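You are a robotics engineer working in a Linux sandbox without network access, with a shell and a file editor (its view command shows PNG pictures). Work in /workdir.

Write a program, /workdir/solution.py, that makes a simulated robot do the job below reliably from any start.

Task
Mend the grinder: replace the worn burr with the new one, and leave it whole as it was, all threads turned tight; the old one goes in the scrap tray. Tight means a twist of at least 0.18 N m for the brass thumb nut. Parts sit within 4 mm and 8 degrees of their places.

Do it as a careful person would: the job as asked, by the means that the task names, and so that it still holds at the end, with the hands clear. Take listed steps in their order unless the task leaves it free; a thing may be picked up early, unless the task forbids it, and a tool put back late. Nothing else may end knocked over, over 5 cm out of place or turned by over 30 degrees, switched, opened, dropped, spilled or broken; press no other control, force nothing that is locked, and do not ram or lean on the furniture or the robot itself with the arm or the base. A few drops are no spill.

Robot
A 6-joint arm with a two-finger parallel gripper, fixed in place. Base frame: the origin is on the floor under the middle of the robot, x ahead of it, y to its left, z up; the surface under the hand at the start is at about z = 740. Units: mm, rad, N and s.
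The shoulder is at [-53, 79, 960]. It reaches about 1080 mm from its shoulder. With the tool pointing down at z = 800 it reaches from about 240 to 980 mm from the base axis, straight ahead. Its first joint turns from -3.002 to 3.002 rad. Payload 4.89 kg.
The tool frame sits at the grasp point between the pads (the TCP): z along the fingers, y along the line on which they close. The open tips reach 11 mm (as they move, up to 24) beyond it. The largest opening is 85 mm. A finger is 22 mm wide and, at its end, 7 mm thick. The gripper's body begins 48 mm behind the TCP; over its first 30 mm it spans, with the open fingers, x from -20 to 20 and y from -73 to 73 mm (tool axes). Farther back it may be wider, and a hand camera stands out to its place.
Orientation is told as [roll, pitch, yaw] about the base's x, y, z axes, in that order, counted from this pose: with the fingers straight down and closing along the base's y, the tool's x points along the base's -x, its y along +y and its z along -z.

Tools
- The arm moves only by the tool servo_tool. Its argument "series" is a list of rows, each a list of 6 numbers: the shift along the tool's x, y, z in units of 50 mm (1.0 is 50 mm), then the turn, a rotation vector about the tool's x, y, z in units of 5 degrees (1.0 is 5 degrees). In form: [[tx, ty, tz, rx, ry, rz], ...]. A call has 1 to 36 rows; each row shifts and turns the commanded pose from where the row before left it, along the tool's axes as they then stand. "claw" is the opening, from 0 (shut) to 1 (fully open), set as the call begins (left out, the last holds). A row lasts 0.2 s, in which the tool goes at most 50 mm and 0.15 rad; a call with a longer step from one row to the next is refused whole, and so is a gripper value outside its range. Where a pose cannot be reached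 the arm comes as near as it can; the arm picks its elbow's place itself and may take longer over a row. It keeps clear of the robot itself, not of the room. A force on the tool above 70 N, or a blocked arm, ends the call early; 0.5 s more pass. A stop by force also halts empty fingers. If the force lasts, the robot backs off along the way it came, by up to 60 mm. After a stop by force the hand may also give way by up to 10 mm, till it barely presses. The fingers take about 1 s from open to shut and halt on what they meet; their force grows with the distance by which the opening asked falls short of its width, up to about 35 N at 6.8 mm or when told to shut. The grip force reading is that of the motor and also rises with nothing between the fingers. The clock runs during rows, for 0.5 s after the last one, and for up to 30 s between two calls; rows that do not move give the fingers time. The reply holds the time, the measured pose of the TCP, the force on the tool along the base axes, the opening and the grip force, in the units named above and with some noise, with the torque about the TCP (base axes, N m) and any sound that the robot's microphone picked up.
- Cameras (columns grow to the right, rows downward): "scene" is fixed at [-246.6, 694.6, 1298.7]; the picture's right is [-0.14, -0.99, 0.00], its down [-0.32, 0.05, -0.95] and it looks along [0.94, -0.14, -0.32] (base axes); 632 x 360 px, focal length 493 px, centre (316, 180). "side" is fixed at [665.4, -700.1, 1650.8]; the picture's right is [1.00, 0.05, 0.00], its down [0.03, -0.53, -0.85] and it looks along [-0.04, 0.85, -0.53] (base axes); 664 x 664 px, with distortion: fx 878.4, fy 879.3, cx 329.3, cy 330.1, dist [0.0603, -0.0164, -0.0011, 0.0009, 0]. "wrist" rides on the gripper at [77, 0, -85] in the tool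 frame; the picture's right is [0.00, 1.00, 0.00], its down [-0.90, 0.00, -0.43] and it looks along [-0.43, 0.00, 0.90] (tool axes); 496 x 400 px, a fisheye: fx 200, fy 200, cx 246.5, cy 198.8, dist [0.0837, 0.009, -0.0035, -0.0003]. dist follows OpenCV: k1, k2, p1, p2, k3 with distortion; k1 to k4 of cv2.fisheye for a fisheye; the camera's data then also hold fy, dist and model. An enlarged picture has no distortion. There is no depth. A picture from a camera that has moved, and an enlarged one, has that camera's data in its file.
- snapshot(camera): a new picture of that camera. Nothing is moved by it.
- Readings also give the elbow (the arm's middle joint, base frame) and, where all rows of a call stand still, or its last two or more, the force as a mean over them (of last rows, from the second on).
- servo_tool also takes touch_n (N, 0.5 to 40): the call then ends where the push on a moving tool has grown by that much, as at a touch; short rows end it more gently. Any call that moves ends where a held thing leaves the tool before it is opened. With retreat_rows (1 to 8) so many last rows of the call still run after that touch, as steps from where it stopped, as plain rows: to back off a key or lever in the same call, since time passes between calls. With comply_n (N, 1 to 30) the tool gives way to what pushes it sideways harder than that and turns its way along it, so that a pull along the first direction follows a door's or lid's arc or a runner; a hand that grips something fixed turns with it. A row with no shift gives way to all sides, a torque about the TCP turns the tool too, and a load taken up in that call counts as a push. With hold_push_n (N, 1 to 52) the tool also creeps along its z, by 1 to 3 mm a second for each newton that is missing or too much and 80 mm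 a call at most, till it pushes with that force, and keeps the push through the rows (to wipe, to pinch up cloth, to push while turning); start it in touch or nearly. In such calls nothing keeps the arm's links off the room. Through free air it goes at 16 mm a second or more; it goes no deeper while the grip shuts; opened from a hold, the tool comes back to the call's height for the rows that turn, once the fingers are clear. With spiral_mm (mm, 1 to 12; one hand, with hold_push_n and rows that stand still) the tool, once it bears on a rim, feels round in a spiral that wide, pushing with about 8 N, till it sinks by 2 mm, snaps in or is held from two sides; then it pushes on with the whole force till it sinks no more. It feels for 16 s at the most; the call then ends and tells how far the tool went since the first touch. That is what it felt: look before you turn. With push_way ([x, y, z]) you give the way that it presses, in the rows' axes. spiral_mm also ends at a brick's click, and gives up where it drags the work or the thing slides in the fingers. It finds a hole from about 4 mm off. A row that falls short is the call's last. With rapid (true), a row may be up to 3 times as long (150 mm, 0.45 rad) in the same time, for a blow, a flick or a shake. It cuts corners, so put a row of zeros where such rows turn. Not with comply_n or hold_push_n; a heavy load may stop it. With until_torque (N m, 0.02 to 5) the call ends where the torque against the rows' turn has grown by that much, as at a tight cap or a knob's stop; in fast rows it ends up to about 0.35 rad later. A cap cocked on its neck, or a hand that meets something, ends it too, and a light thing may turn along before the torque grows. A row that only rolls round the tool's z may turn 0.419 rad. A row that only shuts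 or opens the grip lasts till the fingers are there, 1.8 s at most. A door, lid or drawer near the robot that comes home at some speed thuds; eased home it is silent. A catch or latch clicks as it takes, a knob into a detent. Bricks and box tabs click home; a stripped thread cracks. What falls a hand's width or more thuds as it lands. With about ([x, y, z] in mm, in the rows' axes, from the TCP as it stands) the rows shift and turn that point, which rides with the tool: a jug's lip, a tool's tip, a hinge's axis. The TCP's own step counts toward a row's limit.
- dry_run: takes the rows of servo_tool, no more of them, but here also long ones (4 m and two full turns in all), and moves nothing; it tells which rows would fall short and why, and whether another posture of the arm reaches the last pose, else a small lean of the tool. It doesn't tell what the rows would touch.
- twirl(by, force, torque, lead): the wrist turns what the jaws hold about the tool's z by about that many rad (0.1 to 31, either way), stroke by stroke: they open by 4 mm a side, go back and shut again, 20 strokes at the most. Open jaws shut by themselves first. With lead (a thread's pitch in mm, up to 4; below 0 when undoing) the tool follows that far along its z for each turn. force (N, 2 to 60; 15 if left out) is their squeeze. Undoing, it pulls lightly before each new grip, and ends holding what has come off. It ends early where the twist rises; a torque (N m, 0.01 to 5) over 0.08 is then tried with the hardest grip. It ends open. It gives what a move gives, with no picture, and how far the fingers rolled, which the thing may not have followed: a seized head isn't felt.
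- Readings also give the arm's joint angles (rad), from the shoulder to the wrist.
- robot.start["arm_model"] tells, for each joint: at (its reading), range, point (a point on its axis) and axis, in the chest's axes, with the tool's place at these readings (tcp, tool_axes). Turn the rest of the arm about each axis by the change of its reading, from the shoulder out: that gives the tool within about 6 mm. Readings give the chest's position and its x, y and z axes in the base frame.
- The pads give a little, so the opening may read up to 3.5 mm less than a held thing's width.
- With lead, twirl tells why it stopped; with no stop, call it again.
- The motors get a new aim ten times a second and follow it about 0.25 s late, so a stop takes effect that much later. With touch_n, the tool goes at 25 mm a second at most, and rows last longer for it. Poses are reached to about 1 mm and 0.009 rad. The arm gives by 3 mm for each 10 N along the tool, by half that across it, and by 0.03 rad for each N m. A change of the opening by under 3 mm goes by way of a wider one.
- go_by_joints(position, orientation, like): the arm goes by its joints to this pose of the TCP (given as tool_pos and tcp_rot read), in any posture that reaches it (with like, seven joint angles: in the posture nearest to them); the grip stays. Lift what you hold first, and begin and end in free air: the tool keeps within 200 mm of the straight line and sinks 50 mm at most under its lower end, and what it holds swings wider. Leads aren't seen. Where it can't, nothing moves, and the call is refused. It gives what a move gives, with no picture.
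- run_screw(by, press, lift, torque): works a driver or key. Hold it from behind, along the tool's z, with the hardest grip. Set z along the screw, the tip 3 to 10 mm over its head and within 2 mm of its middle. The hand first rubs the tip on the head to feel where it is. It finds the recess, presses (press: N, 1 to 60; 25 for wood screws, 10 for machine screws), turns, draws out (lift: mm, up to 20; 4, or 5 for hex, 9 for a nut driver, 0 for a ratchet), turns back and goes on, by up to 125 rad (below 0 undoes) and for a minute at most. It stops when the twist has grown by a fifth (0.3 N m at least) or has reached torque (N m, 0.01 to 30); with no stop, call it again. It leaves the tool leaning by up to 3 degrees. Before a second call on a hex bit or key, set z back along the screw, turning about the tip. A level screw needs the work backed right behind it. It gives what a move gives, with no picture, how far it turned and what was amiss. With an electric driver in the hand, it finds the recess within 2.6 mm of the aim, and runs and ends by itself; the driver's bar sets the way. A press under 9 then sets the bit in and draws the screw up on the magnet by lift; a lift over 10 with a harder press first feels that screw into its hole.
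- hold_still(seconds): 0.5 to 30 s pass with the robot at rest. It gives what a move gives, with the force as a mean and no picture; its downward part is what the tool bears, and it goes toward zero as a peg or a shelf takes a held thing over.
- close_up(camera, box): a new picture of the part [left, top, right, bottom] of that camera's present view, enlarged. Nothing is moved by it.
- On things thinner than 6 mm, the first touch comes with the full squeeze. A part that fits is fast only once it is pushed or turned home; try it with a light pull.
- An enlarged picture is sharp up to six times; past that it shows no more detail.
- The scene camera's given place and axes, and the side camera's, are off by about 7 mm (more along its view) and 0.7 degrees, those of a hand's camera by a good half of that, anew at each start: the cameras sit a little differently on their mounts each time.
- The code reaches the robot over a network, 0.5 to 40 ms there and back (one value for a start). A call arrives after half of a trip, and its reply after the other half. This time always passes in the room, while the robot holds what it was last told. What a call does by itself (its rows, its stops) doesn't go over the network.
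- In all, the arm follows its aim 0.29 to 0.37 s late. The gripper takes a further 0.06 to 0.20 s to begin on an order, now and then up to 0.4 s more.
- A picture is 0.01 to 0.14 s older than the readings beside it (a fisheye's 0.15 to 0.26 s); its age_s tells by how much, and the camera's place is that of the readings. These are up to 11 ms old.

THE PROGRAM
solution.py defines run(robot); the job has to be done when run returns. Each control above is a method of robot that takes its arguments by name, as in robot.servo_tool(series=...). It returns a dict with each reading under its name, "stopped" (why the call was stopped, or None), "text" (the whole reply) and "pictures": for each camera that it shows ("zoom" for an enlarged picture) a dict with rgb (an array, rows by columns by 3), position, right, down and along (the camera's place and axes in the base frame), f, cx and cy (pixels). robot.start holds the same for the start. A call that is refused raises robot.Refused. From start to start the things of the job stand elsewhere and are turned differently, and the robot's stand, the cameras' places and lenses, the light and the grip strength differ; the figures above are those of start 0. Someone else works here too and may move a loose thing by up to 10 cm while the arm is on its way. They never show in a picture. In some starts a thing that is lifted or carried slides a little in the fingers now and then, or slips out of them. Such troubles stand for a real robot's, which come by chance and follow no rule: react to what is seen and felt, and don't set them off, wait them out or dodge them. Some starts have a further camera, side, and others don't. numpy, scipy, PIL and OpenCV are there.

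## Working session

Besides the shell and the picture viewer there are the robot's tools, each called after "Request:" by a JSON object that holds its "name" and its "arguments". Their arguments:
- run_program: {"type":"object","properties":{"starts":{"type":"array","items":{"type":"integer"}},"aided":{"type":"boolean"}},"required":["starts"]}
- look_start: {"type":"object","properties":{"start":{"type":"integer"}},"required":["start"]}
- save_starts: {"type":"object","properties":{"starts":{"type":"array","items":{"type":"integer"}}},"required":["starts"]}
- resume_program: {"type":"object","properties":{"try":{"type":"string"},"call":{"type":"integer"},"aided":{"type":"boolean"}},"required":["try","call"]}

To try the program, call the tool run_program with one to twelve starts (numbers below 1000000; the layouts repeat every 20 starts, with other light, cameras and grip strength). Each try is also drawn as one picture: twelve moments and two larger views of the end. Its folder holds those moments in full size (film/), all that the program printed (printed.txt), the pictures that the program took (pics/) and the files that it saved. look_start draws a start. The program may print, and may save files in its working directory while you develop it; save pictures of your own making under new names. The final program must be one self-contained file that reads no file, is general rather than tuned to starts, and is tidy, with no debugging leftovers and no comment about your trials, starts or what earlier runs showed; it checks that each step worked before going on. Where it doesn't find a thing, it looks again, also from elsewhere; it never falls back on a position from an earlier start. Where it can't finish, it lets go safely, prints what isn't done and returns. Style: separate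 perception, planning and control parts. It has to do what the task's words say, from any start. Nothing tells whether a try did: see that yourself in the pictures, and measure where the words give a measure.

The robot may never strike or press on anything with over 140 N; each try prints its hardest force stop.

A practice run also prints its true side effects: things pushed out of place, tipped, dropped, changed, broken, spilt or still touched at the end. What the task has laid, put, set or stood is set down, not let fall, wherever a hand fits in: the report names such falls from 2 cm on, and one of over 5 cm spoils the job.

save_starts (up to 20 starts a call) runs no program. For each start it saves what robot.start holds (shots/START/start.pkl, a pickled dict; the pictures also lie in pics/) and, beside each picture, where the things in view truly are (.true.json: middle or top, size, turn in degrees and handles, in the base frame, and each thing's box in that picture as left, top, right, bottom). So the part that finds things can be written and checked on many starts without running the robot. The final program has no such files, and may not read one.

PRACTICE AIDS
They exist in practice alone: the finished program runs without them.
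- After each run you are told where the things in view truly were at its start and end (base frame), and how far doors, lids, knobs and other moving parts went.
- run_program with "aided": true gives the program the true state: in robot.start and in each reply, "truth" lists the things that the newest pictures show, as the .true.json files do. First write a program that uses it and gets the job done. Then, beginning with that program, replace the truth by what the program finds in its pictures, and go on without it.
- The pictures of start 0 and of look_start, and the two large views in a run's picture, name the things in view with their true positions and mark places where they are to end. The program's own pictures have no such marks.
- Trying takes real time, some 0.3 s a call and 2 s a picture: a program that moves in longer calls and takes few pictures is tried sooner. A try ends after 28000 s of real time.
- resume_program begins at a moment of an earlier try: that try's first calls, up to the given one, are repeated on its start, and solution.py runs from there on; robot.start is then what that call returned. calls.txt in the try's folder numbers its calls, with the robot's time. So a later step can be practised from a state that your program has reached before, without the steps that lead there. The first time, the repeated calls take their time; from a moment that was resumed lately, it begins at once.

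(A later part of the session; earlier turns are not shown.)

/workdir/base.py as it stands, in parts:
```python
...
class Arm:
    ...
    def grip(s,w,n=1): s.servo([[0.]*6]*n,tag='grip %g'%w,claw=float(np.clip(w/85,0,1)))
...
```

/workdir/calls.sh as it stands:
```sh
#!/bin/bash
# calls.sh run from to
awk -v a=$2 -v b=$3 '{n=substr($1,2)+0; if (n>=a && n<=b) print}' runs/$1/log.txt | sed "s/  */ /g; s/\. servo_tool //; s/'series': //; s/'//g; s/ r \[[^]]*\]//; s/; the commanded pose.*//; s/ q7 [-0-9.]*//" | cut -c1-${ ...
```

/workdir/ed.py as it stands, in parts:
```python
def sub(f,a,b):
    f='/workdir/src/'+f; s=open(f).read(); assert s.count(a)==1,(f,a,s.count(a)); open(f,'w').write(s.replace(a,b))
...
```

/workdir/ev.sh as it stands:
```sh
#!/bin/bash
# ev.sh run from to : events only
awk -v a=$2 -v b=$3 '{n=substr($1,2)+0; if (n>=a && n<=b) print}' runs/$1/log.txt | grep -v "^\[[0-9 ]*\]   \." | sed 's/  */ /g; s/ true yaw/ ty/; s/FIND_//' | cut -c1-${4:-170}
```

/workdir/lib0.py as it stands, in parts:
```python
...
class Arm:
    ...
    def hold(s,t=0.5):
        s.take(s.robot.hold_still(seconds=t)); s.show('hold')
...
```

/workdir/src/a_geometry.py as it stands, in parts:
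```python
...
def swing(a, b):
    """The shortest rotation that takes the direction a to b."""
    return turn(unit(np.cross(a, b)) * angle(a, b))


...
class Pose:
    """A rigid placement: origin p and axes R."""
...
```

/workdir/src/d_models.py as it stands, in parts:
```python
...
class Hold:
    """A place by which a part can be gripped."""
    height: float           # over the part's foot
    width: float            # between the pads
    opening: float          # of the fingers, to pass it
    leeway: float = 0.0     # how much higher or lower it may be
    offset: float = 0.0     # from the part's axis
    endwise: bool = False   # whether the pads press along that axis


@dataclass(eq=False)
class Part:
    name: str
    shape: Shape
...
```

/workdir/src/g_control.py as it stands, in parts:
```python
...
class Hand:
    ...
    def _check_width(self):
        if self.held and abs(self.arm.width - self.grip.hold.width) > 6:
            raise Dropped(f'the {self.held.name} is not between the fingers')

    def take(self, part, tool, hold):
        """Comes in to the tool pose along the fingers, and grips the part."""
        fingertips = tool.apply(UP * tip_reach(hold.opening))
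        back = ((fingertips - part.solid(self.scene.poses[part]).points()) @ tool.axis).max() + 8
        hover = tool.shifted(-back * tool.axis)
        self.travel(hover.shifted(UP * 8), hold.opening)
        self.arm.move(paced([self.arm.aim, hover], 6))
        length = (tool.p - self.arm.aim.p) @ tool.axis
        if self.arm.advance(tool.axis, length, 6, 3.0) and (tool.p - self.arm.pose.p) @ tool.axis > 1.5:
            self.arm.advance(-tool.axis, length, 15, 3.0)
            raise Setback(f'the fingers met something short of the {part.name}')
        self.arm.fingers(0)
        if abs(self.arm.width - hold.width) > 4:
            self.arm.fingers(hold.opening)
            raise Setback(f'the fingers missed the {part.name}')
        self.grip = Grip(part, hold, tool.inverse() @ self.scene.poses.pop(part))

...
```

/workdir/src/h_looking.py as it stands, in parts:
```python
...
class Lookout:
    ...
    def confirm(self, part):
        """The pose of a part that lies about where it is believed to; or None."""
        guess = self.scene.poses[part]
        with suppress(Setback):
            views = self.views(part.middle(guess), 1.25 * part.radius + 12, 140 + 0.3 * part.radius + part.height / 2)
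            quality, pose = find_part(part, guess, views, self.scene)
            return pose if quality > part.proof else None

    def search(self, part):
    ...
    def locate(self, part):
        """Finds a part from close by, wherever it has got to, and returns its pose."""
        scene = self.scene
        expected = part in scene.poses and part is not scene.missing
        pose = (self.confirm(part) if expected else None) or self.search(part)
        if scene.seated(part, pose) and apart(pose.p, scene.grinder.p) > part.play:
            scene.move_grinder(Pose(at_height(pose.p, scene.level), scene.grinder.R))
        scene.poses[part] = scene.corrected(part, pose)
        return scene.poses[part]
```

```bash
cd /workdir && ./ev.sh 025_start112 0 400 150; ./calls.sh 025_start112 275 300 200
```

```text
[3 3] FIXTURE GRINDER_BODY q 0.88 [548.12 453.04 740. ] yaw -44.2 tilt 0.0
[17 32] CALIBRATE mount [ 70.17 2.59 -76.09] lid [547.87 456.1 957.72] q 0.90 ERR [-0.13 0.1 -0.28] ty -45.0 tilt 0 (@17)
[17 32] MOVE_GRINDER [547.87 456.1 739.72] yaw -44.2 tilt 0.0
[23 48] FIXTURE TRAY q 0.83 [798.43 284.83 739.72] yaw -44.2 tilt 0.0
[23 48] FIXTURE CARD q 0.84 [380.31 700.78 739.72] yaw -23.7 tilt 0.0
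[25 74] STRANGE_SPOTS [array([621., 599.])]
[33 96] ANYHOW new burr v4 at [-47. 154. 19.] reach 21 q 0.62 G[-41. 145. 11.] [619.28 588.86 738.35] yaw 0.1 tilt 0.7 ERR [ 0.16 -0.2 -1.65] ty 97.0 
[33 96] PRINT Done: look the table over.
[37 116] PART lid v2 q 0.94 [548.04 455.85 957.72] yaw -44.2 tilt 0.0 ERR [ 0.04 -0.15 -0.28] ty -45.0 tilt 0 (@37)
[37 116] PICKUP lid top ('[548.04 455.85 994.68] yaw -149.2 tilt 180.0', 23, 'choice', 0)
[44 137] IN_HAND lid q 0.89 slid [-0.25 -0.02 -0.02] tipped 0.0 spin 0.0 ERR [ 0.25 -0.09 -0.64] ty -16.0 tilt 0 (@44)
[45 140] BRING lid height 776.7
[52 149] PART lid v2 q 0.91 [387.31 555.71 739.72] yaw -15.0 tilt 0.0 ERR [ 0.31 -0.29 -0.28] ty -16.0 tilt 0 (@52)
[52 149] PRINT Done: take off the lid.
[56 156] PART hopper v2 q 0.53 [547.91 456.13 879.72] yaw -44.2 tilt 0.0 ERR [-0.09 0.13 0.22] ty -45.0 tilt 0 (@56)
[56 156] PICKUP hopper top ('[572.58 414.73 970.92] yaw -149.2 tilt 180.0', 4, 'choice', 0)
[63 177] IN_HAND hopper q 0.62 slid [0.19 0.17 0.12] tipped 0.0 spin 0.0 ERR [-0.38 0.42 0.23] ty -77.0 tilt 0 (@63)
[64 180] BRING hopper height 831.0
[71 190] PART hopper v2 q 0.49 [603.21 255.57 739.72] yaw -74.8 tilt 0.0 ERR [ 0.21 -0.43 0.22] ty -69.0 tilt 0 (@71)
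[71 190] PRINT Done: take off the hopper.
[75 197] PART ring carrier v2 q 0.57 [548.19 456.03 856.72] yaw -44.5 tilt 0.0 ERR [0.19 0.03 0.22] ty -45.0 tilt 0 (@75)
[75 197] PICKUP ring carrier top ('[548.19 456.03 903.52] yaw -149.5 tilt 180.0', 44, 'choice', 0)
[82 219] IN_HAND ring carrier q 0.82 slid [-0.6 0.06 0.01] tipped 0.0 spin 1.0 ERR [-0.17 0.57 -0.42] ty -45.0 tilt 0 (@82)
[83 222] BRING ring carrier height 786.5
[90 232] PART ring carrier v2 q 0.69 [386.98 296.11 739.72] yaw -44.6 tilt 0.0 ERR [-0.02 0.11 0.22] ty -45.0 tilt 0 (@90)
[90 232] PRINT Done: take off the ring carrier.
[94 238] PART thumb nut v2 q 0.79 [548.35 456.25 890.72] yaw -44.2 tilt 0.0 ERR [0.35 0.25 0.22] ty -45.0 tilt 0 (@94)
[94 238] MOVE_GRINDER [548.35 456.25 739.72] yaw -44.2 tilt 0.0
[94 238] PICKUP thumb nut top ('[548.35 456.25 918.43] yaw -149.2 tilt 180.0', 27, 'choice', 0)
[107 333] PART thumb nut v2 q 0.80 [547.8 455.96 893.98] yaw 105.3 tilt 2.8 ERR [0.1 0.16 0.47] ty 106.0 tilt 0 (@107)
[107 333] PICKUP thumb nut top ('[547.8 455.96 921.69] yaw -149.7 tilt 180.0', 27, 'choice', 0)
[120 428] PART thumb nut v2 q 0.77 [548.49 455.85 897.38] yaw -105.1 tilt 0.6 ERR [ 0.46 -0.08 0.88] ty -113.0 tilt 0 (@120)
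[120 428] PICKUP thumb nut top ('[548.49 455.85 925.09] yaw -150.1 tilt 180.0', 27, 'choice', 0)
[131 503] IN_HAND thumb nut q 0.87 slid [0.63 0.16 0.62] tipped 0.0 spin 0.0 ERR [-0.08 -0.17 0.47] ty 126.0 tilt 0 (@131)
[132 506] BRING thumb nut height 768.1
[139 516] PART thumb nut v2 q 0.82 [668.63 378.46 739.72] yaw -44.9 tilt 0.0 ERR [-0.37 0.46 0.22] ty 126.0 tilt 0 (@139)
[139 516] PRINT Done: take off the thumb nut.
[143 525] PART auger v2 q 0.63 [547.84 455.94 878.72] yaw -44.5 tilt 0.0 ERR [-0.16 -0.06 -0.28] ty -45.0 tilt 0 (@143)
[143 525] PICKUP auger top ('[547.84 455.94 904.76] yaw -164.5 tilt 180.0', 21.4, 'choice', 0)
[150 545] IN_HAND auger q 0.92 slid [-0.85 0.13 0.12] tipped 0.0 spin -0.7 ERR [0.03 0.34 0.43] ty -1.0 tilt 0 (@150)
[151 548] BRING auger height 765.9
[158 558] PART auger v2 q 0.73 [707.92 475.45 739.72] yaw -1.0 tilt 0.0 ERR [-0.08 -0.55 -0.28] ty -1.0 tilt 0 (@158)
[158 558] PRINT Done: take off the auger.
[162 565] PART worn burr v2 q 0.57 [547.72 456.12 854.72] yaw -44.2 tilt 0.0 ERR [-0.28 0.12 -0.28] ty -45.0 tilt 0 (@162)
[162 565] PICKUP worn burr top ('[547.72 456.12 879.7 ] yaw -149.2 tilt 180.0', 35, 'choice', 0)
[170 588] FIXTURE TRAY q 0.69 [799.76 284.89 739.72] yaw 135.5 tilt 0.0
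[172 595] IN_HAND worn burr q 0.89 slid [-0.28 0.16 -1.47] tipped 0.0 spin 0.0 ERR [-0.42 0.46 0.29] ty -75.0 tilt 0 (@172)
[173 598] BRING worn burr height 767.2
[180 607] PART worn burr v2 q 0.71 [799.65 285.07 743.72] yaw -75.0 tilt 0.0 ERR [-0.35 0.07 -0.28] ty -75.0 tilt 0 (@180)
[182 610] FIXTURE TRAY q 0.61 [801.71 285.93 739.72] yaw 137.9 tilt 0.0
[186 619] FIXTURE GRINDER_TOP q 0.66 [547.93 456.07 739.72] yaw -44.5 tilt 0.0
[186 619] PRINT Done: put the worn burr in the scrap tray.
[190 626] PART new burr v2 q 0.59 [619.48 588.6 739.72] yaw 0.1 tilt 0.0 ERR [ 0.48 -0.4 -0.28] ty 97.0 tilt 0 (@190)
[190 626] PICKUP new burr top ('[619.48 588.6 764.7 ] yaw -74.9 tilt 180.0', 35, 'choice', 0)
[197 648] IN_HAND new burr q 0.92 slid [-0.47 0.14 -1.19] tipped 0.0 spin 0.0 ERR [-0.18 0.53 0.31] ty 23.0 tilt 0 (@197)
[198 652] BRING new burr height 878.5
[205 667] PART new burr v2 q 0.65 [547.86 456.58 854.72] yaw -74.1 tilt 0.0 ERR [-0.14 0.58 -0.28] ty 23.0 tilt 0 (@205)
[205 667] PRINT Done: fit the new burr.
[209 674] PART auger v2 q 0.72 [707.84 475.61 739.72] yaw -0.9 tilt 0.0 ERR [-0.16 -0.39 -0.28] ty -1.0 tilt 0 (@209)
[209 674] PICKUP auger top ('[707.84 475.61 765.76] yaw -120.9 tilt 180.0', 21.4, 'choice', 0)
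[216 691] IN_HAND auger q 0.88 slid [-1.04 0.09 0.58] tipped 0.0 spin -0.6 ERR [ 0.68 0.59 -0.12] ty -45.0 tilt 0 (@216)
[217 694] BRING auger height 905.3
[226 710] PART auger v2 q 0.73 [547.76 455.64 880.18] yaw -45.3 tilt 1.9 ERR [-0.33 -0.18 1.18] ty -45.0 tilt 0 (@226)
[226 710] MOVE_GRINDER [547.76 455.64 739.72] yaw -44.2 tilt 0.0
[226 710] PRINT Done: fit the auger.
[230 720] PART thumb nut v2 q 0.89 [669.12 377.27 741.24] yaw -44.9 tilt 2.2 ERR [-0.08 -0.53 1.74] ty 126.0 tilt 0 (@230)
[230 720] PICKUP thumb nut top ('[668.92 377.47 767.43] yaw -74.9 tilt 180.0', 27, 'choice', 0)
[237 739] IN_HAND thumb nut q 0.90 slid [-0.27 0.16 -0.69] tipped 0.0 spin 0.0 ERR [0.16 0.69 0.18] ty 53.0 tilt 1 (@237)
[238 742] BRING thumb nut height 917.7
[249 772] PART thumb nut v2 q 0.81 [547.81 455.89 897.6 ] yaw 103.4 tilt 1.9 ERR [0.02 0.02 0.1 ] ty 157.0 tilt 0 (@249)
[249 772] PICKUP thumb nut top ('[547.81 455.89 925.31] yaw -151.6 tilt 180.0', 27, 'choice', 0)
[263 944] PART thumb nut v2 q 0.75 [547.85 455.83 891.78] yaw 28.6 tilt 2.1 ERR [ 0.12 -0.12 1.27] ty 30.0 tilt 0 (@263)
[263 944] MOVE_GRINDER [547.85 455.83 739.72] yaw -44.2 tilt 0.0
[263 944] PRINT Done: fit the thumb nut.
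[267 950] PART ring carrier v2 q 0.68 [386.8 296.07 739.72] yaw -44.5 tilt 0.0 ERR [-0.2 0.07 0.22] ty -45.0 tilt 0 (@267)
[267 950] PICKUP ring carrier top ('[386.8 296.07 786.52] yaw -149.5 tilt 180.0', 44, 'choice', 0)
[274 969] IN_HAND ring carrier q 0.81 slid [-0.97 0.08 0.57] tipped 0.0 spin 0.7 ERR [0.03 0.51 0.03] ty -45.0 tilt 0 (@274)
[275 972] BRING ring carrier height 904.1
[282 986] PART ring carrier v2 q 0.63 [547.47 454.95 856.72] yaw -45.2 tilt 0.0 ERR [-0.53 -0.05 0.22] ty -46.0 tilt 0 (@282)
[282 986] PRINT Done: fit the ring carrier.
[286 992] PART hopper v2 q 0.61 [603.21 255.72 739.72] yaw -74.8 tilt 0.0 ERR [ 0.21 -0.28 0.22] ty -69.0 tilt 0 (@286)
[286 992] PICKUP hopper top ('[603.35 207.52 830.92] yaw -179.8 tilt 180.0', 4, 'choice', 0)
[293 1011] IN_HAND hopper q 0.17 slid [ 5.26 -0.56 6.34] tipped 0.0 spin 0.0 ERR [ 1.2 205.22 174.96] ty -69.0 tilt 0 (@293)
[294 1014] BRING hopper height 970.9
[295 1019] PRINT Trying again: there is no seat under the hopper.
[298 1030] IN_HAND hopper q 0.13 slid [3.06 0.13 4.54] tipped 0.0 spin 0.0 ERR [62. 9.23 12.05] ty -69.0 tilt 0 (@298)
[299 1032] BRING hopper height 830.9
[306 1045] PART hopper v2 q 0.07 [609.72 250.13 739.72] yaw -74.8 tilt 0.0 ERR [67.72 3.13 0.22] ty -69.0 tilt 0 (@306)
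[314 1070] ANYHOW hopper v4 at [ 182. -102. 41.] reach 34 q 0.14 G[ 170. -121. 41.] [617.23 253.29 752.93] yaw -2.9 tilt 49.5 ERR [43.03 3.36 -1.5 ] t
[316 1089] STRANGE_SPOTS [array([539., 244.])]
[324 1110] ANYHOW hopper v4 at [ 142. -158. 41.] reach 34 q 0.74 G[ 142. -154. 43.] [542.39 246.91 739.91] yaw 0.0 tilt 0.2 ERR [ 0.36 -0.21 0.41] ty 
[328 1130] PART ring carrier v2 q 0.64 [547.83 455.15 856.72] yaw -45.2 tilt 0.0 ERR [-0.17 0.15 0.22] ty -46.0 tilt 0 (@328)
[332 1136] PART hopper v2 q 0.44 [542.25 246.82 739.72] yaw 0.0 tilt 0.0 ERR [ 0.25 -0.18 0.22] ty -69.0 tilt 0 (@332)
[332 1136] PICKUP hopper top ('[554.73 200.26 830.92] yaw -165.0 tilt 180.0', 4, 'choice', 0)
[339 1154] IN_HAND hopper q 0.62 slid [ 0.54 0.08 -0.76] tipped 0.0 spin 0.0 ERR [0.46 0.43 0.45] ty -113.0 tilt 0 (@339)
[340 1157] BRING hopper height 970.2
[347 1171] PART hopper v2 q 0.62 [548.17 454.71 879.72] yaw -44.3 tilt 0.0 ERR [ 0.17 -0.29 0.22] ty -113.0 tilt 0 (@347)
[347 1171] PRINT Done: fit the hopper.
[351 1180] PART lid v2 q 0.77 [387.24 555.71 739.72] yaw -15.0 tilt 0.0 ERR [ 0.24 -0.29 -0.28] ty -16.0 tilt 0 (@351)
[351 1180] PICKUP lid top ('[387.24 555.71 776.68] yaw -135.0 tilt 180.0', 23, 'choice', 0)
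[358 1198] IN_HAND lid q 0.87 slid [-0.73 -0.03 -0.16] tipped 0.0 spin 0.0 ERR [ 0.5 -0. 0.2] ty -45.0 tilt 0 (@358)
[359 1201] BRING lid height 994.5
[366 1211] PART lid v2 q 0.84 [547.48 455.65 957.72] yaw -44.0 tilt 0.0 ERR [-0.52 -0.35 -0.28] ty -45.0 tilt 0 (@366)
[366 1211] PRINT Done: fit the lid.
[275 972] {7} p [547.2, 455.2, 959.5] e [ 0.15 -0.08 1.41] F [-0.38, -0.17, -1.71] T [0.0, 0.02, 0.02] w 42.6 30.4 
[275 972] BRING ring carrier height 904.1
[276 979] {34, touch_n: 5} p [546.8, 454.9, 904.3] e [-0.27 -0.37 7.21] F [1.3, -0.8, 0.0] T [-0.07, -0.16, 0.01] w 42.6 31.0 ["stopped in row 31: the force on the tool changed by as much as was asked
[277 980] {1, claw: 0.73} p [546.8, 454.9, 904.3] e [-0.27 -0.37 0. ] F [-0.08, 0.08, 0.0] T [-0.04, -0.01, -0.02] w 61.7 0.2 
[278 982] {4} p [547.1, 454.8, 919.1] e [ 0.03 -0.47 0.64] F [-0.3, -0.3, -0.1] T [0.01, -0.02, -0.01] w 61.7 0.1 
[279 984] {7, claw: 1.0} p [540.1, 487.9, 949.5] e [-0.11 -0.28 0.85] F [0.35, -0.09, 0.05] T [0.0, -0.03, 0.02] w 85.0 0.2 
[280 984] . close_up {camera: wrist, box: [124, 99, 290, 265]} 
[281 986] {7} p [578.6, 441.9, 948.8] e [ 0.03 -0.15 0.15] F [0.14, 0.03, -0.28] T [0.0, 0.02, -0.02] w 85.0 0.1 
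[282 986] . close_up {camera: wrist, box: [198, 98, 366, 266]} 
[282 986] FIND_PART ring carrier v2 q 0.63 [547.47 454.95 856.72] yaw -45.2 tilt 0.0 ERR [-0.53 -0.05 0.22] true yaw -46.0 tilt 0 (@282)
[282 986] PRINT Done: fit the ring carrier.
[283 990] {10} p [596.8, 284.9, 881.8] e [ 0.16 -0.47 0.45] F [0.08, -0.32, 0.12] T [-0.01, 0.02, -0.02] w 85.0 0.1 
[284 990] . close_up {camera: wrist, box: [134, 104, 291, 261]} 
[285 992] {7} p [618.6, 229.3, 880.4] e [-1.45 -0.82 -0.95] F [-0.12, -0.2, -0.19] T [-0.02, -0.01, 0.01] w 85.0 0.0 
[286 992] . close_up {camera: wrist, box: [197, 106, 355, 264]} 
[286 992] FIND_PART hopper v2 q 0.61 [603.21 255.72 739.72] yaw -74.8 tilt 0.0 ERR [ 0.21 -0.28 0.22] true yaw -69.0 tilt 0 (@286)
[286 992] PICKUP hopper top ([603.35 207.52 830.92] yaw -179.8 tilt 180.0, 4, choice, 0)
[287 996] {9, claw: 0.31} p [602.9, 207.4, 864.5] e [-0.45 -0.12 0. ] F [-0.28, 0.04, -0.12] T [0.03, -0.04, -0.01] w 25.8 0.1 
[288 998] {7} p [602.6, 207.2, 856.6] e [-0.75 -0.32 0.1 ] F [0.23, 0.03, -0.38] T [-0.01, 0.04, -0.01] w 25.8 0.0 
[289 1002] {13, touch_n: 6} p [602.7, 207.4, 831.1] e [-0.54 -0.07 0.18] F [-0.02, 0.1, 0.22] T [0.0, 0.01, -0.01] w 25.8 0.1 
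[290 1003] {1, claw: 0.0} p [602.7, 207.4, 831.1] e [-0.54 -0.07 0.18] F [0.02, -0.04, 0.22] T [-0.03, 0.01, 0.0] w 0.0 25.0 
[291 1005] {7, touch_n: 8} p [602.8, 207.4, 838.7] e [-0.44 -0.07 -0.22] F [0.19, -0.2, -0.08] T [0.01, 0.04, -0.02] w 0.0 24.7 
[292 1011] {22} p [572.2, 413.9, 1011.9] e [-0.33 -0.53 -1.02] F [-0.17, 0.23, 0.04] T [-0.02, -0.01, 0.0] w 0.0 24.8 
[293 1011] . close_up {camera: wrist, box: [213, 117, 406, 310]} 
[293 1011] FIND_IN_HAND hopper q 0.17 slid [ 5.26 -0.56 6.34] tipped 0.0 spin 0.0 ERR [ 1.2 205.22 174.96] true yaw -69.0 tilt 0 (@293)
[294 1014] {7} p [572.4, 414.0, 1002.6] e [-0.13 -0.43 0.68] F [0.04, -0.04, 0.47] T [-0.03, 0.03, 0.0] w 0.0 25.2 
[294 1014] BRING hopper height 970.9
[295 1019] {22, touch_n: 5} p [572.2, 414.0, 964.8] e [-0.31 -0.36 0.88] F [-0.12, 0.28, -0.1] T [-0.02, 0.0, 0.0] w 0.0 25.4 
[295 1019] PRINT Trying again: there is no seat under the hopper.
[296 1023] {16, touch_n: 8} p [572.2, 414.2, 1004.1] e [-0.31 -0.16 0.08] F [-0.12, -0.13, -0.03] T [0.0, 0.01, -0.02] w 0.0 24.6 
[297 1030] {25} p [607.2, 207.8, 847.2] e [-0.67 -0.1 0.28] F [0.38, -0.05, 0.01] T [0.02, 0.0, 0.0] w 0.0 24.6 
[298 1030] . close_up {camera: wrist, box: [213, 117, 406, 310]} 
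[298 1030] FIND_IN_HAND hopper q 0.13 slid [3.06 0.13 4.54] tipped 0.0 spin 0.0 ERR [62. 9.23 12.05] true yaw -69.0 tilt 0 (@298)
[299 1032] {7} p [607.1, 207.8, 836.3] e [-0.77 -0.1 0.38] F [0.31, -0.1, 0.16] T [0.0, -0.01, -0.02] w 0.0 25.1 
[299 1032] BRING hopper height 830.9
[300 1036] {14, touch_n: 3} p [607.4, 208.1, 818.8] e [-0.36 0.22 -0.12] F [0.29, -0.28, -0.03] T [0.02, 0.01, -0.03] w 0.0 24.7 
```

View /workdir/runs/025_start112/film.png

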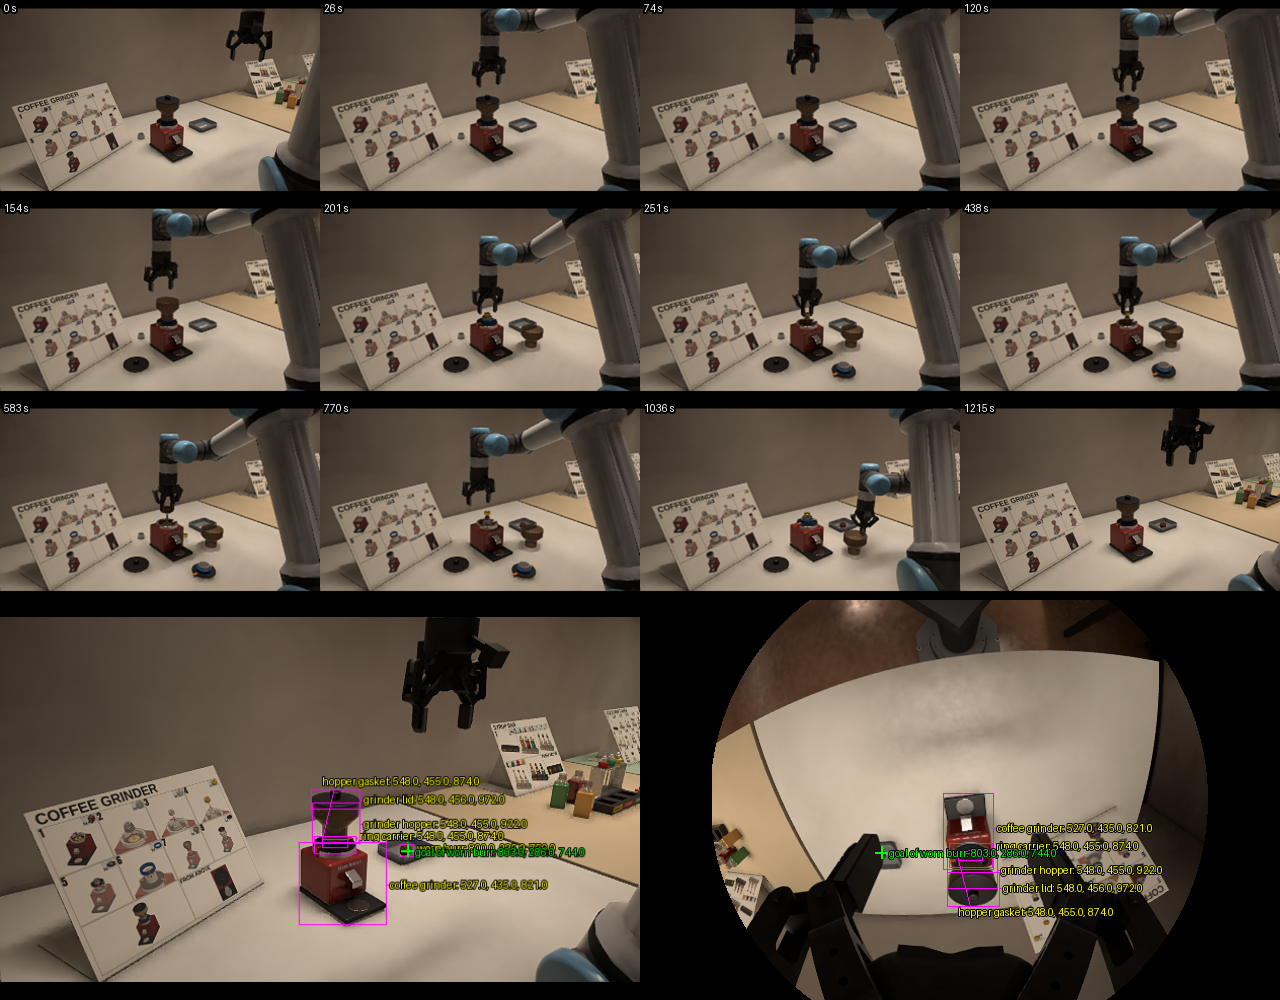

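```bash
cd /workdir && for r in runs/02[2-5]_*/; do awk '/PICKUP hopper/{f=1} f&&/claw.: 0.0\}/{print; f=0}' $r/log.txt | sed 's/.* w \([0-9. ]*\) q7.*/\1/' | tr '\n' ';'; done; echo; ./calls.sh 025_start112 57 68 200; ./ev.sh 025_start113 0 400 150 | grep -i "ANYHOW\|MOVE_\|auger\|SPOTS"
```

```text
3.9 31.7;2.8 30.7;4.1 32.1;4.1 40.1;2.6 28.8;4.2 36.4;3.8 35.8;1.8 30.1;3.9 39.7;4.0 31.4;3.0 31.6;4.1 31.9;4.1 40.4;4.1 34.7;2.6 38.6;2.9 30.1;3.7 36.2;3.8 35.8;2.2 30.3;3.8 39.3;2.4 24.4;2.7 36.1;2.9 35.0;2.6 26.0;3.9 38.4;4.1 36.4;3.9 27.2;2.0 26.1;2.5 35.0;4.1 37.9;2.3 33.5;2.7 28.8;2.3 31.0;2.1 24.4;0.0 25.0;3.6 26.9;4.1 29.2;3.9 29.2;
[57 160] {7, claw: 0.31} p [573.5, 414.8, 1004.4] e [ 0.92 0.07 -0.1 ] F [-0.06, -0.02, -0.25] T [0.0, 0.0, -0.01] w 25.6 0.0 
[58 162] {7} p [572.3, 415.4, 996.8] e [-0.28 0.67 0.3 ] F [-0.03, 0.13, 0.06] T [-0.03, 0.0, -0.03] w 25.6 0.2 
[59 166] {13, touch_n: 6} p [573.5, 415.1, 970.9] e [ 0.96 0.27 -0.02] F [0.18, 0.03, -0.04] T [0.0, 0.02, 0.01] w 25.6 0.0 
[60 167] {1, claw: 0.0} p [573.4, 415.1, 971.1] e [0.86 0.27 0.18] F [-0.27, -0.13, 0.06] T [0.01, 0.03, 0.0] w 2.1 24.4 
[61 170] {14, touch_n: 8} p [572.6, 414.3, 1004.8] e [ 0.06 -0.53 -0.11] F [0.03, -0.05, -1.01] T [-0.08, -0.01, 0.0] w 2.1 24.6 
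[62 177] {25} p [607.1, 208.2, 847.2] e [-0.77 0.3 0.28] F [-0.09, 0.16, -1.21] T [-0.01, 0.01, 0.0] w 2.1 24.9 
[63 177] . close_up {camera: wrist, box: [213, 117, 406, 310]} 
[63 177] FIND_IN_HAND hopper q 0.62 slid [0.19 0.17 0.12] tipped 0.0 spin 0.0 ERR [-0.38 0.42 0.23] true yaw -77.0 tilt 0 (@63)
[64 180] {7} p [607.4, 207.4, 835.9] e [-0.66 -0.33 -0.14] F [0.16, 0.19, -0.84] T [-0.04, 0.02, -0.02] w 2.1 25.2 
[64 180] BRING hopper height 831.0
[65 182] {14, touch_n: 3} p [608.4, 207.7, 831.0] e [ 0.44 0.02 11.96] F [0.2, -0.1, 1.3] T [0.0, -0.03, -0.03] w 2.1 24.7 ["stopped in row 7: the force on the tool changed by as much as was asked
[66 183] {1, claw: 0.31} p [608.3, 207.7, 831.0] e [0.34 0.02 0. ] F [0.06, 0.25, -0.33] T [-0.02, 0.0, 0.02] w 26.1 0.1 
[67 186] {5} p [608.5, 208.7, 857.6] e [ 0.54 1.02 -0.4 ] F [-0.7, -0.3, 0.0] T [-0.01, -0.01, 0.02] w 26.1 0.1 
[68 188] {9, claw: 1.0} p [601.4, 285.5, 881.8] e [-0.07 -0.38 0.45] F [0.0, 0.25, 0.24] T [0.0, -0.03, 0.0] w 85.2 0.1 
[15 29] MOVE_GRINDER [654.1 420.66 739.25] yaw -44.5 tilt 0.0
[23 69] STRANGE_SPOTS [array([750., 556.]), array([923., 317.])]
[31 91] ANYHOW new burr v4 at [-27. 163. 19.] reach 21 q 0.62 G[-26. 151. 14.] [742.13 546.67 741.13] yaw -0.0 tilt 0.6 ERR [0.02 0.69 1.13] ty 80.0 t
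[92 230] MOVE_GRINDER [654.41 420.94 739.25] yaw -44.5 tilt 0.0
[150 546] PART auger v2 q 0.83 [654.01 420.65 878.25] yaw -45.1 tilt 0.0 ERR [ 0.01 -0.35 -0.75] ty -45.0 tilt 0 (@150)
[150 546] PICKUP auger top ('[654.01 420.65 904.3 ] yaw -165.1 tilt 180.0', 21.4, 'choice', 0)
[157 565] IN_HAND auger q 0.95 slid [-0.2 0.18 0.77] tipped 0.0 spin -0.9 ERR [ 0.91 0.22 -1.11] ty -31.0 tilt 0 (@157)
[158 568] BRING auger height 766.1
[165 577] PART auger v2 q 0.78 [453.69 420.77 739.25] yaw -31.3 tilt 0.0 ERR [-0.31 0.77 -0.75] ty -31.0 tilt 0 (@165)
[165 577] PRINT Done: take off the auger.
[216 687] PART auger v2 q 0.90 [453.48 420.34 739.25] yaw -31.1 tilt 0.0 ERR [-0.52 0.34 -0.75] ty -31.0 tilt 0 (@216)
[216 687] PICKUP auger top ('[453.48 420.34 765.3 ] yaw -151.1 tilt 180.0', 21.4, 'choice', 0)
[223 703] IN_HAND auger q 0.92 slid [-0.54 0.18 0.76] tipped 0.0 spin -0.3 ERR [ 0.53 0.66 -0.9 ] ty -45.0 tilt 0 (@223)
[224 706] BRING auger height 905.1
[233 722] PART auger v2 q 0.75 [653.74 420.78 878.25] yaw -46.0 tilt 0.0 ERR [ 0.74 -0.22 -0.75] ty -46.0 tilt 0 (@233)
[233 722] PRINT Done: fit the auger.
[270 942] MOVE_GRINDER [653.76 420.64 739.25] yaw -44.5 tilt 0.0
```

```bash
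cd /workdir && cat ed.py && python3 - <<'E'
from ed import *
sub('d_models.py', """    endwise: bool = False   # whether the pads press along that axis
""", """    endwise: bool = False   # whether the pads press along that axis

    def felt(self, width, slack):
        \"\"\"Whether fingers that halt at this width have it between them.\"\"\"
        return width > 0.8 and abs(width - self.width) < slack
""")
sub('g_control.py', "if self.held and abs(self.arm.width - self.grip.hold.width) > 6:", "if self.held and not self.grip.hold.felt(self.arm.width, 6):")
sub('g_control.py', "if abs(self.arm.width - hold.width) > 4:", "if not hold.felt(self.arm.width, 4):")
sub('h_looking.py', """        pose = (self.confirm(part) if expected else None) or self.search(part)
""", """        pose = (self.confirm(part) if expected else None) or self.search(part)
        if part in scene.poses and not part.keyed:
            pose = Pose(pose.p, swing(scene.poses[part].axis, pose.axis) @ scene.poses[part].R)
""")
E
./build.sh src/z_debug.py
```

```text
def sub(f,a,b):
    f='/workdir/src/'+f; s=open(f).read(); assert s.count(a)==1,(f,a,s.count(a)); open(f,'w').write(s.replace(a,b))
def between(f,a,b,new):
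    f='/workdir/src/'+f; s=open(f).read(); i=s.index(a); j=s.index(b,i) if b else len(s); open(f,'w').write(s[:i]+new+s[j:])
1973 solution.py
```

Request:
{"name": "run_program", "arguments": {"starts": [1,5,7,8,10,16,105], "aided": true}}

```text
start 1: the program ran to its end; ended at 1070 s after 334 calls; force stops 0; side effects: none; picture: runs/026_start1/film.png
truly, at the start (base frame, mm): new burr middle [403.0, 489.0, 752.0], turned -35.0 degrees; ring carrier middle [583.0, 421.0, 874.0], turned -45.0 degrees; hopper gasket middle [583.0, 421.0, 874.0], turned -45.0 degrees; grinder hopper middle [583.0, 421.0, 922.0], turned -45.0 degrees; grinder lid middle [583.0, 421.0, 972.0], turned -45.0 degrees; scrap tray top [838.0, 251.0, 744.0], turned -45.0 degrees
truly, at the end (base frame, mm): new burr middle [584.0, 420.0, 867.0], turned -50.0 degrees; ring carrier middle [584.0, 421.0, 874.0], turned -45.0 degrees; hopper gasket middle [584.0, 421.0, 874.0], turned -45.0 degrees; grinder hopper middle [585.0, 421.0, 922.0], turned -45.0 degrees; grinder lid middle [584.0, 421.0, 972.0], turned -47.0 degrees; scrap tray top [838.0, 251.0, 744.0], turned -45.0 degrees; coffee grinder middle [562.0, 400.0, 821.0], turned -45.0 degrees

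start 5: the program ran to its end; ended at 1312 s after 406 calls; force stops 0; side effects: none; picture: runs/026_start5/film.png
truly, at the start (base frame, mm): new burr middle [-13.0, 498.0, 752.0], turned 72.0 degrees; ring carrier middle [165.0, 660.0, 874.0], turned 0.0 degrees; hopper gasket middle [165.0, 660.0, 874.0], turned 0.0 degrees; grinder hopper middle [165.0, 660.0, 922.0], turned 0.0 degrees; grinder lid middle [165.0, 660.0, 972.0], turned 0.0 degrees; scrap tray top [465.0, 720.0, 744.0], turned 0.0 degrees
truly, at the end (base frame, mm): new burr middle [165.0, 660.0, 867.0], turned 57.0 degrees; ring carrier middle [165.0, 661.0, 874.0], turned -1.0 degrees; hopper gasket middle [165.0, 661.0, 874.0], turned -1.0 degrees; grinder hopper middle [166.0, 661.0, 922.0], turned -1.0 degrees; grinder lid middle [165.0, 661.0, 972.0], turned 0.0 degrees; worn burr middle [464.0, 717.0, 756.0], turned -15.0 degrees; scrap tray top [465.0, 720.0, 744.0], turned 0.0 degrees; coffee grinder middle [165.0, 630.0, 821.0], turned 0.0 degrees
[234] Trying again: the part slipped out of the fingers.
[284] Trying again: the part slipped out of the fingers.

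start 7: the program ran to its end; ended at 1101 s after 352 calls; force stops 0; side effects: none; picture: runs/026_start7/film.png
truly, at the start (base frame, mm): new burr middle [274.0, 518.0, 752.0], turned 108.0 degrees; ring carrier middle [619.0, 527.0, 874.0], turned -45.0 degrees; hopper gasket middle [619.0, 527.0, 874.0], turned -45.0 degrees; grinder hopper middle [619.0, 527.0, 922.0], turned -45.0 degrees; grinder lid middle [619.0, 527.0, 972.0], turned -45.0 degrees; scrap tray top [873.0, 357.0, 744.0], turned -45.0 degrees
truly, at the end (base frame, mm): new burr middle [619.0, 526.0, 867.0], turned 79.0 degrees; ring carrier middle [619.0, 527.0, 874.0], turned -45.0 degrees; hopper gasket middle [619.0, 527.0, 874.0], turned -45.0 degrees; grinder hopper middle [619.0, 527.0, 922.0], turned -45.0 degrees; grinder lid middle [618.0, 527.0, 972.0], turned -45.0 degrees; worn burr middle [872.0, 353.0, 756.0], turned -76.0 degrees; scrap tray top [873.0, 357.0, 744.0], turned -45.0 degrees
[17] Trying again: the lid does not show clearly enough to calibrate the camera.

start 8: the program ran to its end; ended at 1389 s after 421 calls; force stops 0; side effects: none; picture: runs/026_start8/film.png
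truly, at the start (base frame, mm): new burr middle [516.0, 215.0, 752.0], turned 1.0 degrees; ring carrier middle [654.0, 350.0, 874.0], turned -45.0 degrees; hopper gasket middle [654.0, 350.0, 874.0], turned -45.0 degrees; grinder hopper middle [654.0, 350.0, 922.0], turned -45.0 degrees; grinder lid middle [654.0, 350.0, 972.0], turned -45.0 degrees; scrap tray top [909.0, 180.0, 744.0], turned -45.0 degrees
truly, at the end (base frame, mm): new burr middle [654.0, 350.0, 867.0], turned 2.0 degrees; ring carrier middle [654.0, 350.0, 874.0], turned -46.0 degrees; hopper gasket middle [654.0, 350.0, 874.0], turned -46.0 degrees; grinder hopper middle [654.0, 350.0, 922.0], turned -46.0 degrees; grinder lid middle [653.0, 350.0, 972.0], turned -46.0 degrees; worn burr middle [906.0, 178.0, 756.0], turned -63.0 degrees; scrap tray top [909.0, 180.0, 744.0], turned -45.0 degrees
[139] Trying again: the part slipped out of the fingers.
[278] Trying again: the part slipped out of the fingers.

start 10: the program ran to its end; ended at 1092 s after 330 calls; force stops 0; side effects: none; picture: runs/026_start10/film.png
truly, at the start (base frame, mm): new burr middle [292.0, 376.0, 752.0], turned 147.0 degrees; ring carrier middle [548.0, 456.0, 874.0], turned -45.0 degrees; hopper gasket middle [548.0, 456.0, 874.0], turned -45.0 degrees; grinder hopper middle [548.0, 456.0, 922.0], turned -45.0 degrees; grinder lid middle [548.0, 456.0, 972.0], turned -45.0 degrees; scrap tray top [803.0, 287.0, 744.0], turned -45.0 degrees; coffee grinder middle [527.0, 435.0, 821.0], turned -45.0 degrees
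truly, at the end (base frame, mm): new burr middle [548.0, 456.0, 867.0], turned 132.0 degrees; ring carrier middle [548.0, 456.0, 874.0], turned -44.0 degrees; hopper gasket middle [548.0, 456.0, 874.0], turned -44.0 degrees; grinder hopper middle [548.0, 455.0, 922.0], turned -45.0 degrees; grinder lid middle [548.0, 456.0, 972.0], turned -45.0 degrees; worn burr middle [802.0, 283.0, 756.0], turned -74.0 degrees; scrap tray top [803.0, 287.0, 744.0], turned -45.0 degrees; coffee grinder middle [527.0, 435.0, 821.0], turned -45.0 degrees

start 16: the program ran to its end; ended at 1072 s after 326 calls; force stops 0; side effects: none; picture: runs/026_start16/film.png
truly, at the start (base frame, mm): new burr middle [406.0, 308.0, 752.0], turned 119.0 degrees; ring carrier middle [689.0, 386.0, 874.0], turned -45.0 degrees; hopper gasket middle [689.0, 386.0, 874.0], turned -45.0 degrees; grinder hopper middle [689.0, 386.0, 922.0], turned -45.0 degrees; grinder lid middle [689.0, 386.0, 972.0], turned -45.0 degrees; scrap tray top [944.0, 216.0, 744.0], turned -45.0 degrees
truly, at the end (base frame, mm): new burr middle [690.0, 386.0, 867.0], turned 105.0 degrees; ring carrier middle [689.0, 386.0, 874.0], turned -44.0 degrees; hopper gasket middle [689.0, 386.0, 874.0], turned -44.0 degrees; grinder hopper middle [689.0, 385.0, 922.0], turned -45.0 degrees; grinder lid middle [689.0, 386.0, 972.0], turned -45.0 degrees; worn burr middle [943.0, 211.0, 756.0], turned -62.0 degrees; scrap tray top [944.0, 216.0, 744.0], turned -45.0 degrees

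start 105: the program ran to its end; ended at 1173 s after 356 calls; force stops 0; side effects: none; picture: runs/026_start105/film.png
truly, at the start (base frame, mm): new burr middle [-13.0, 498.0, 752.0], turned 72.0 degrees; ring carrier middle [165.0, 660.0, 874.0], turned 0.0 degrees; hopper gasket middle [165.0, 660.0, 874.0], turned 0.0 degrees; grinder hopper middle [165.0, 660.0, 922.0], turned 0.0 degrees; grinder lid middle [165.0, 660.0, 972.0], turned 0.0 degrees; scrap tray top [465.0, 720.0, 744.0], turned 0.0 degrees
truly, at the end (base frame, mm): new burr middle [165.0, 660.0, 867.0], turned 56.0 degrees; ring carrier middle [165.0, 661.0, 874.0], turned -1.0 degrees; hopper gasket middle [165.0, 661.0, 874.0], turned -1.0 degrees; grinder hopper middle [165.0, 660.0, 922.0], turned -1.0 degrees; grinder lid middle [165.0, 661.0, 972.0], turned 0.0 degrees; worn burr middle [468.0, 716.0, 756.0], turned -177.0 degrees; scrap tray top [465.0, 720.0, 744.0], turned 0.0 degrees; coffee grinder middle [165.0, 630.0, 821.0], turned 0.0 degrees
[169] Trying again: the part slipped out of the fingers.
```

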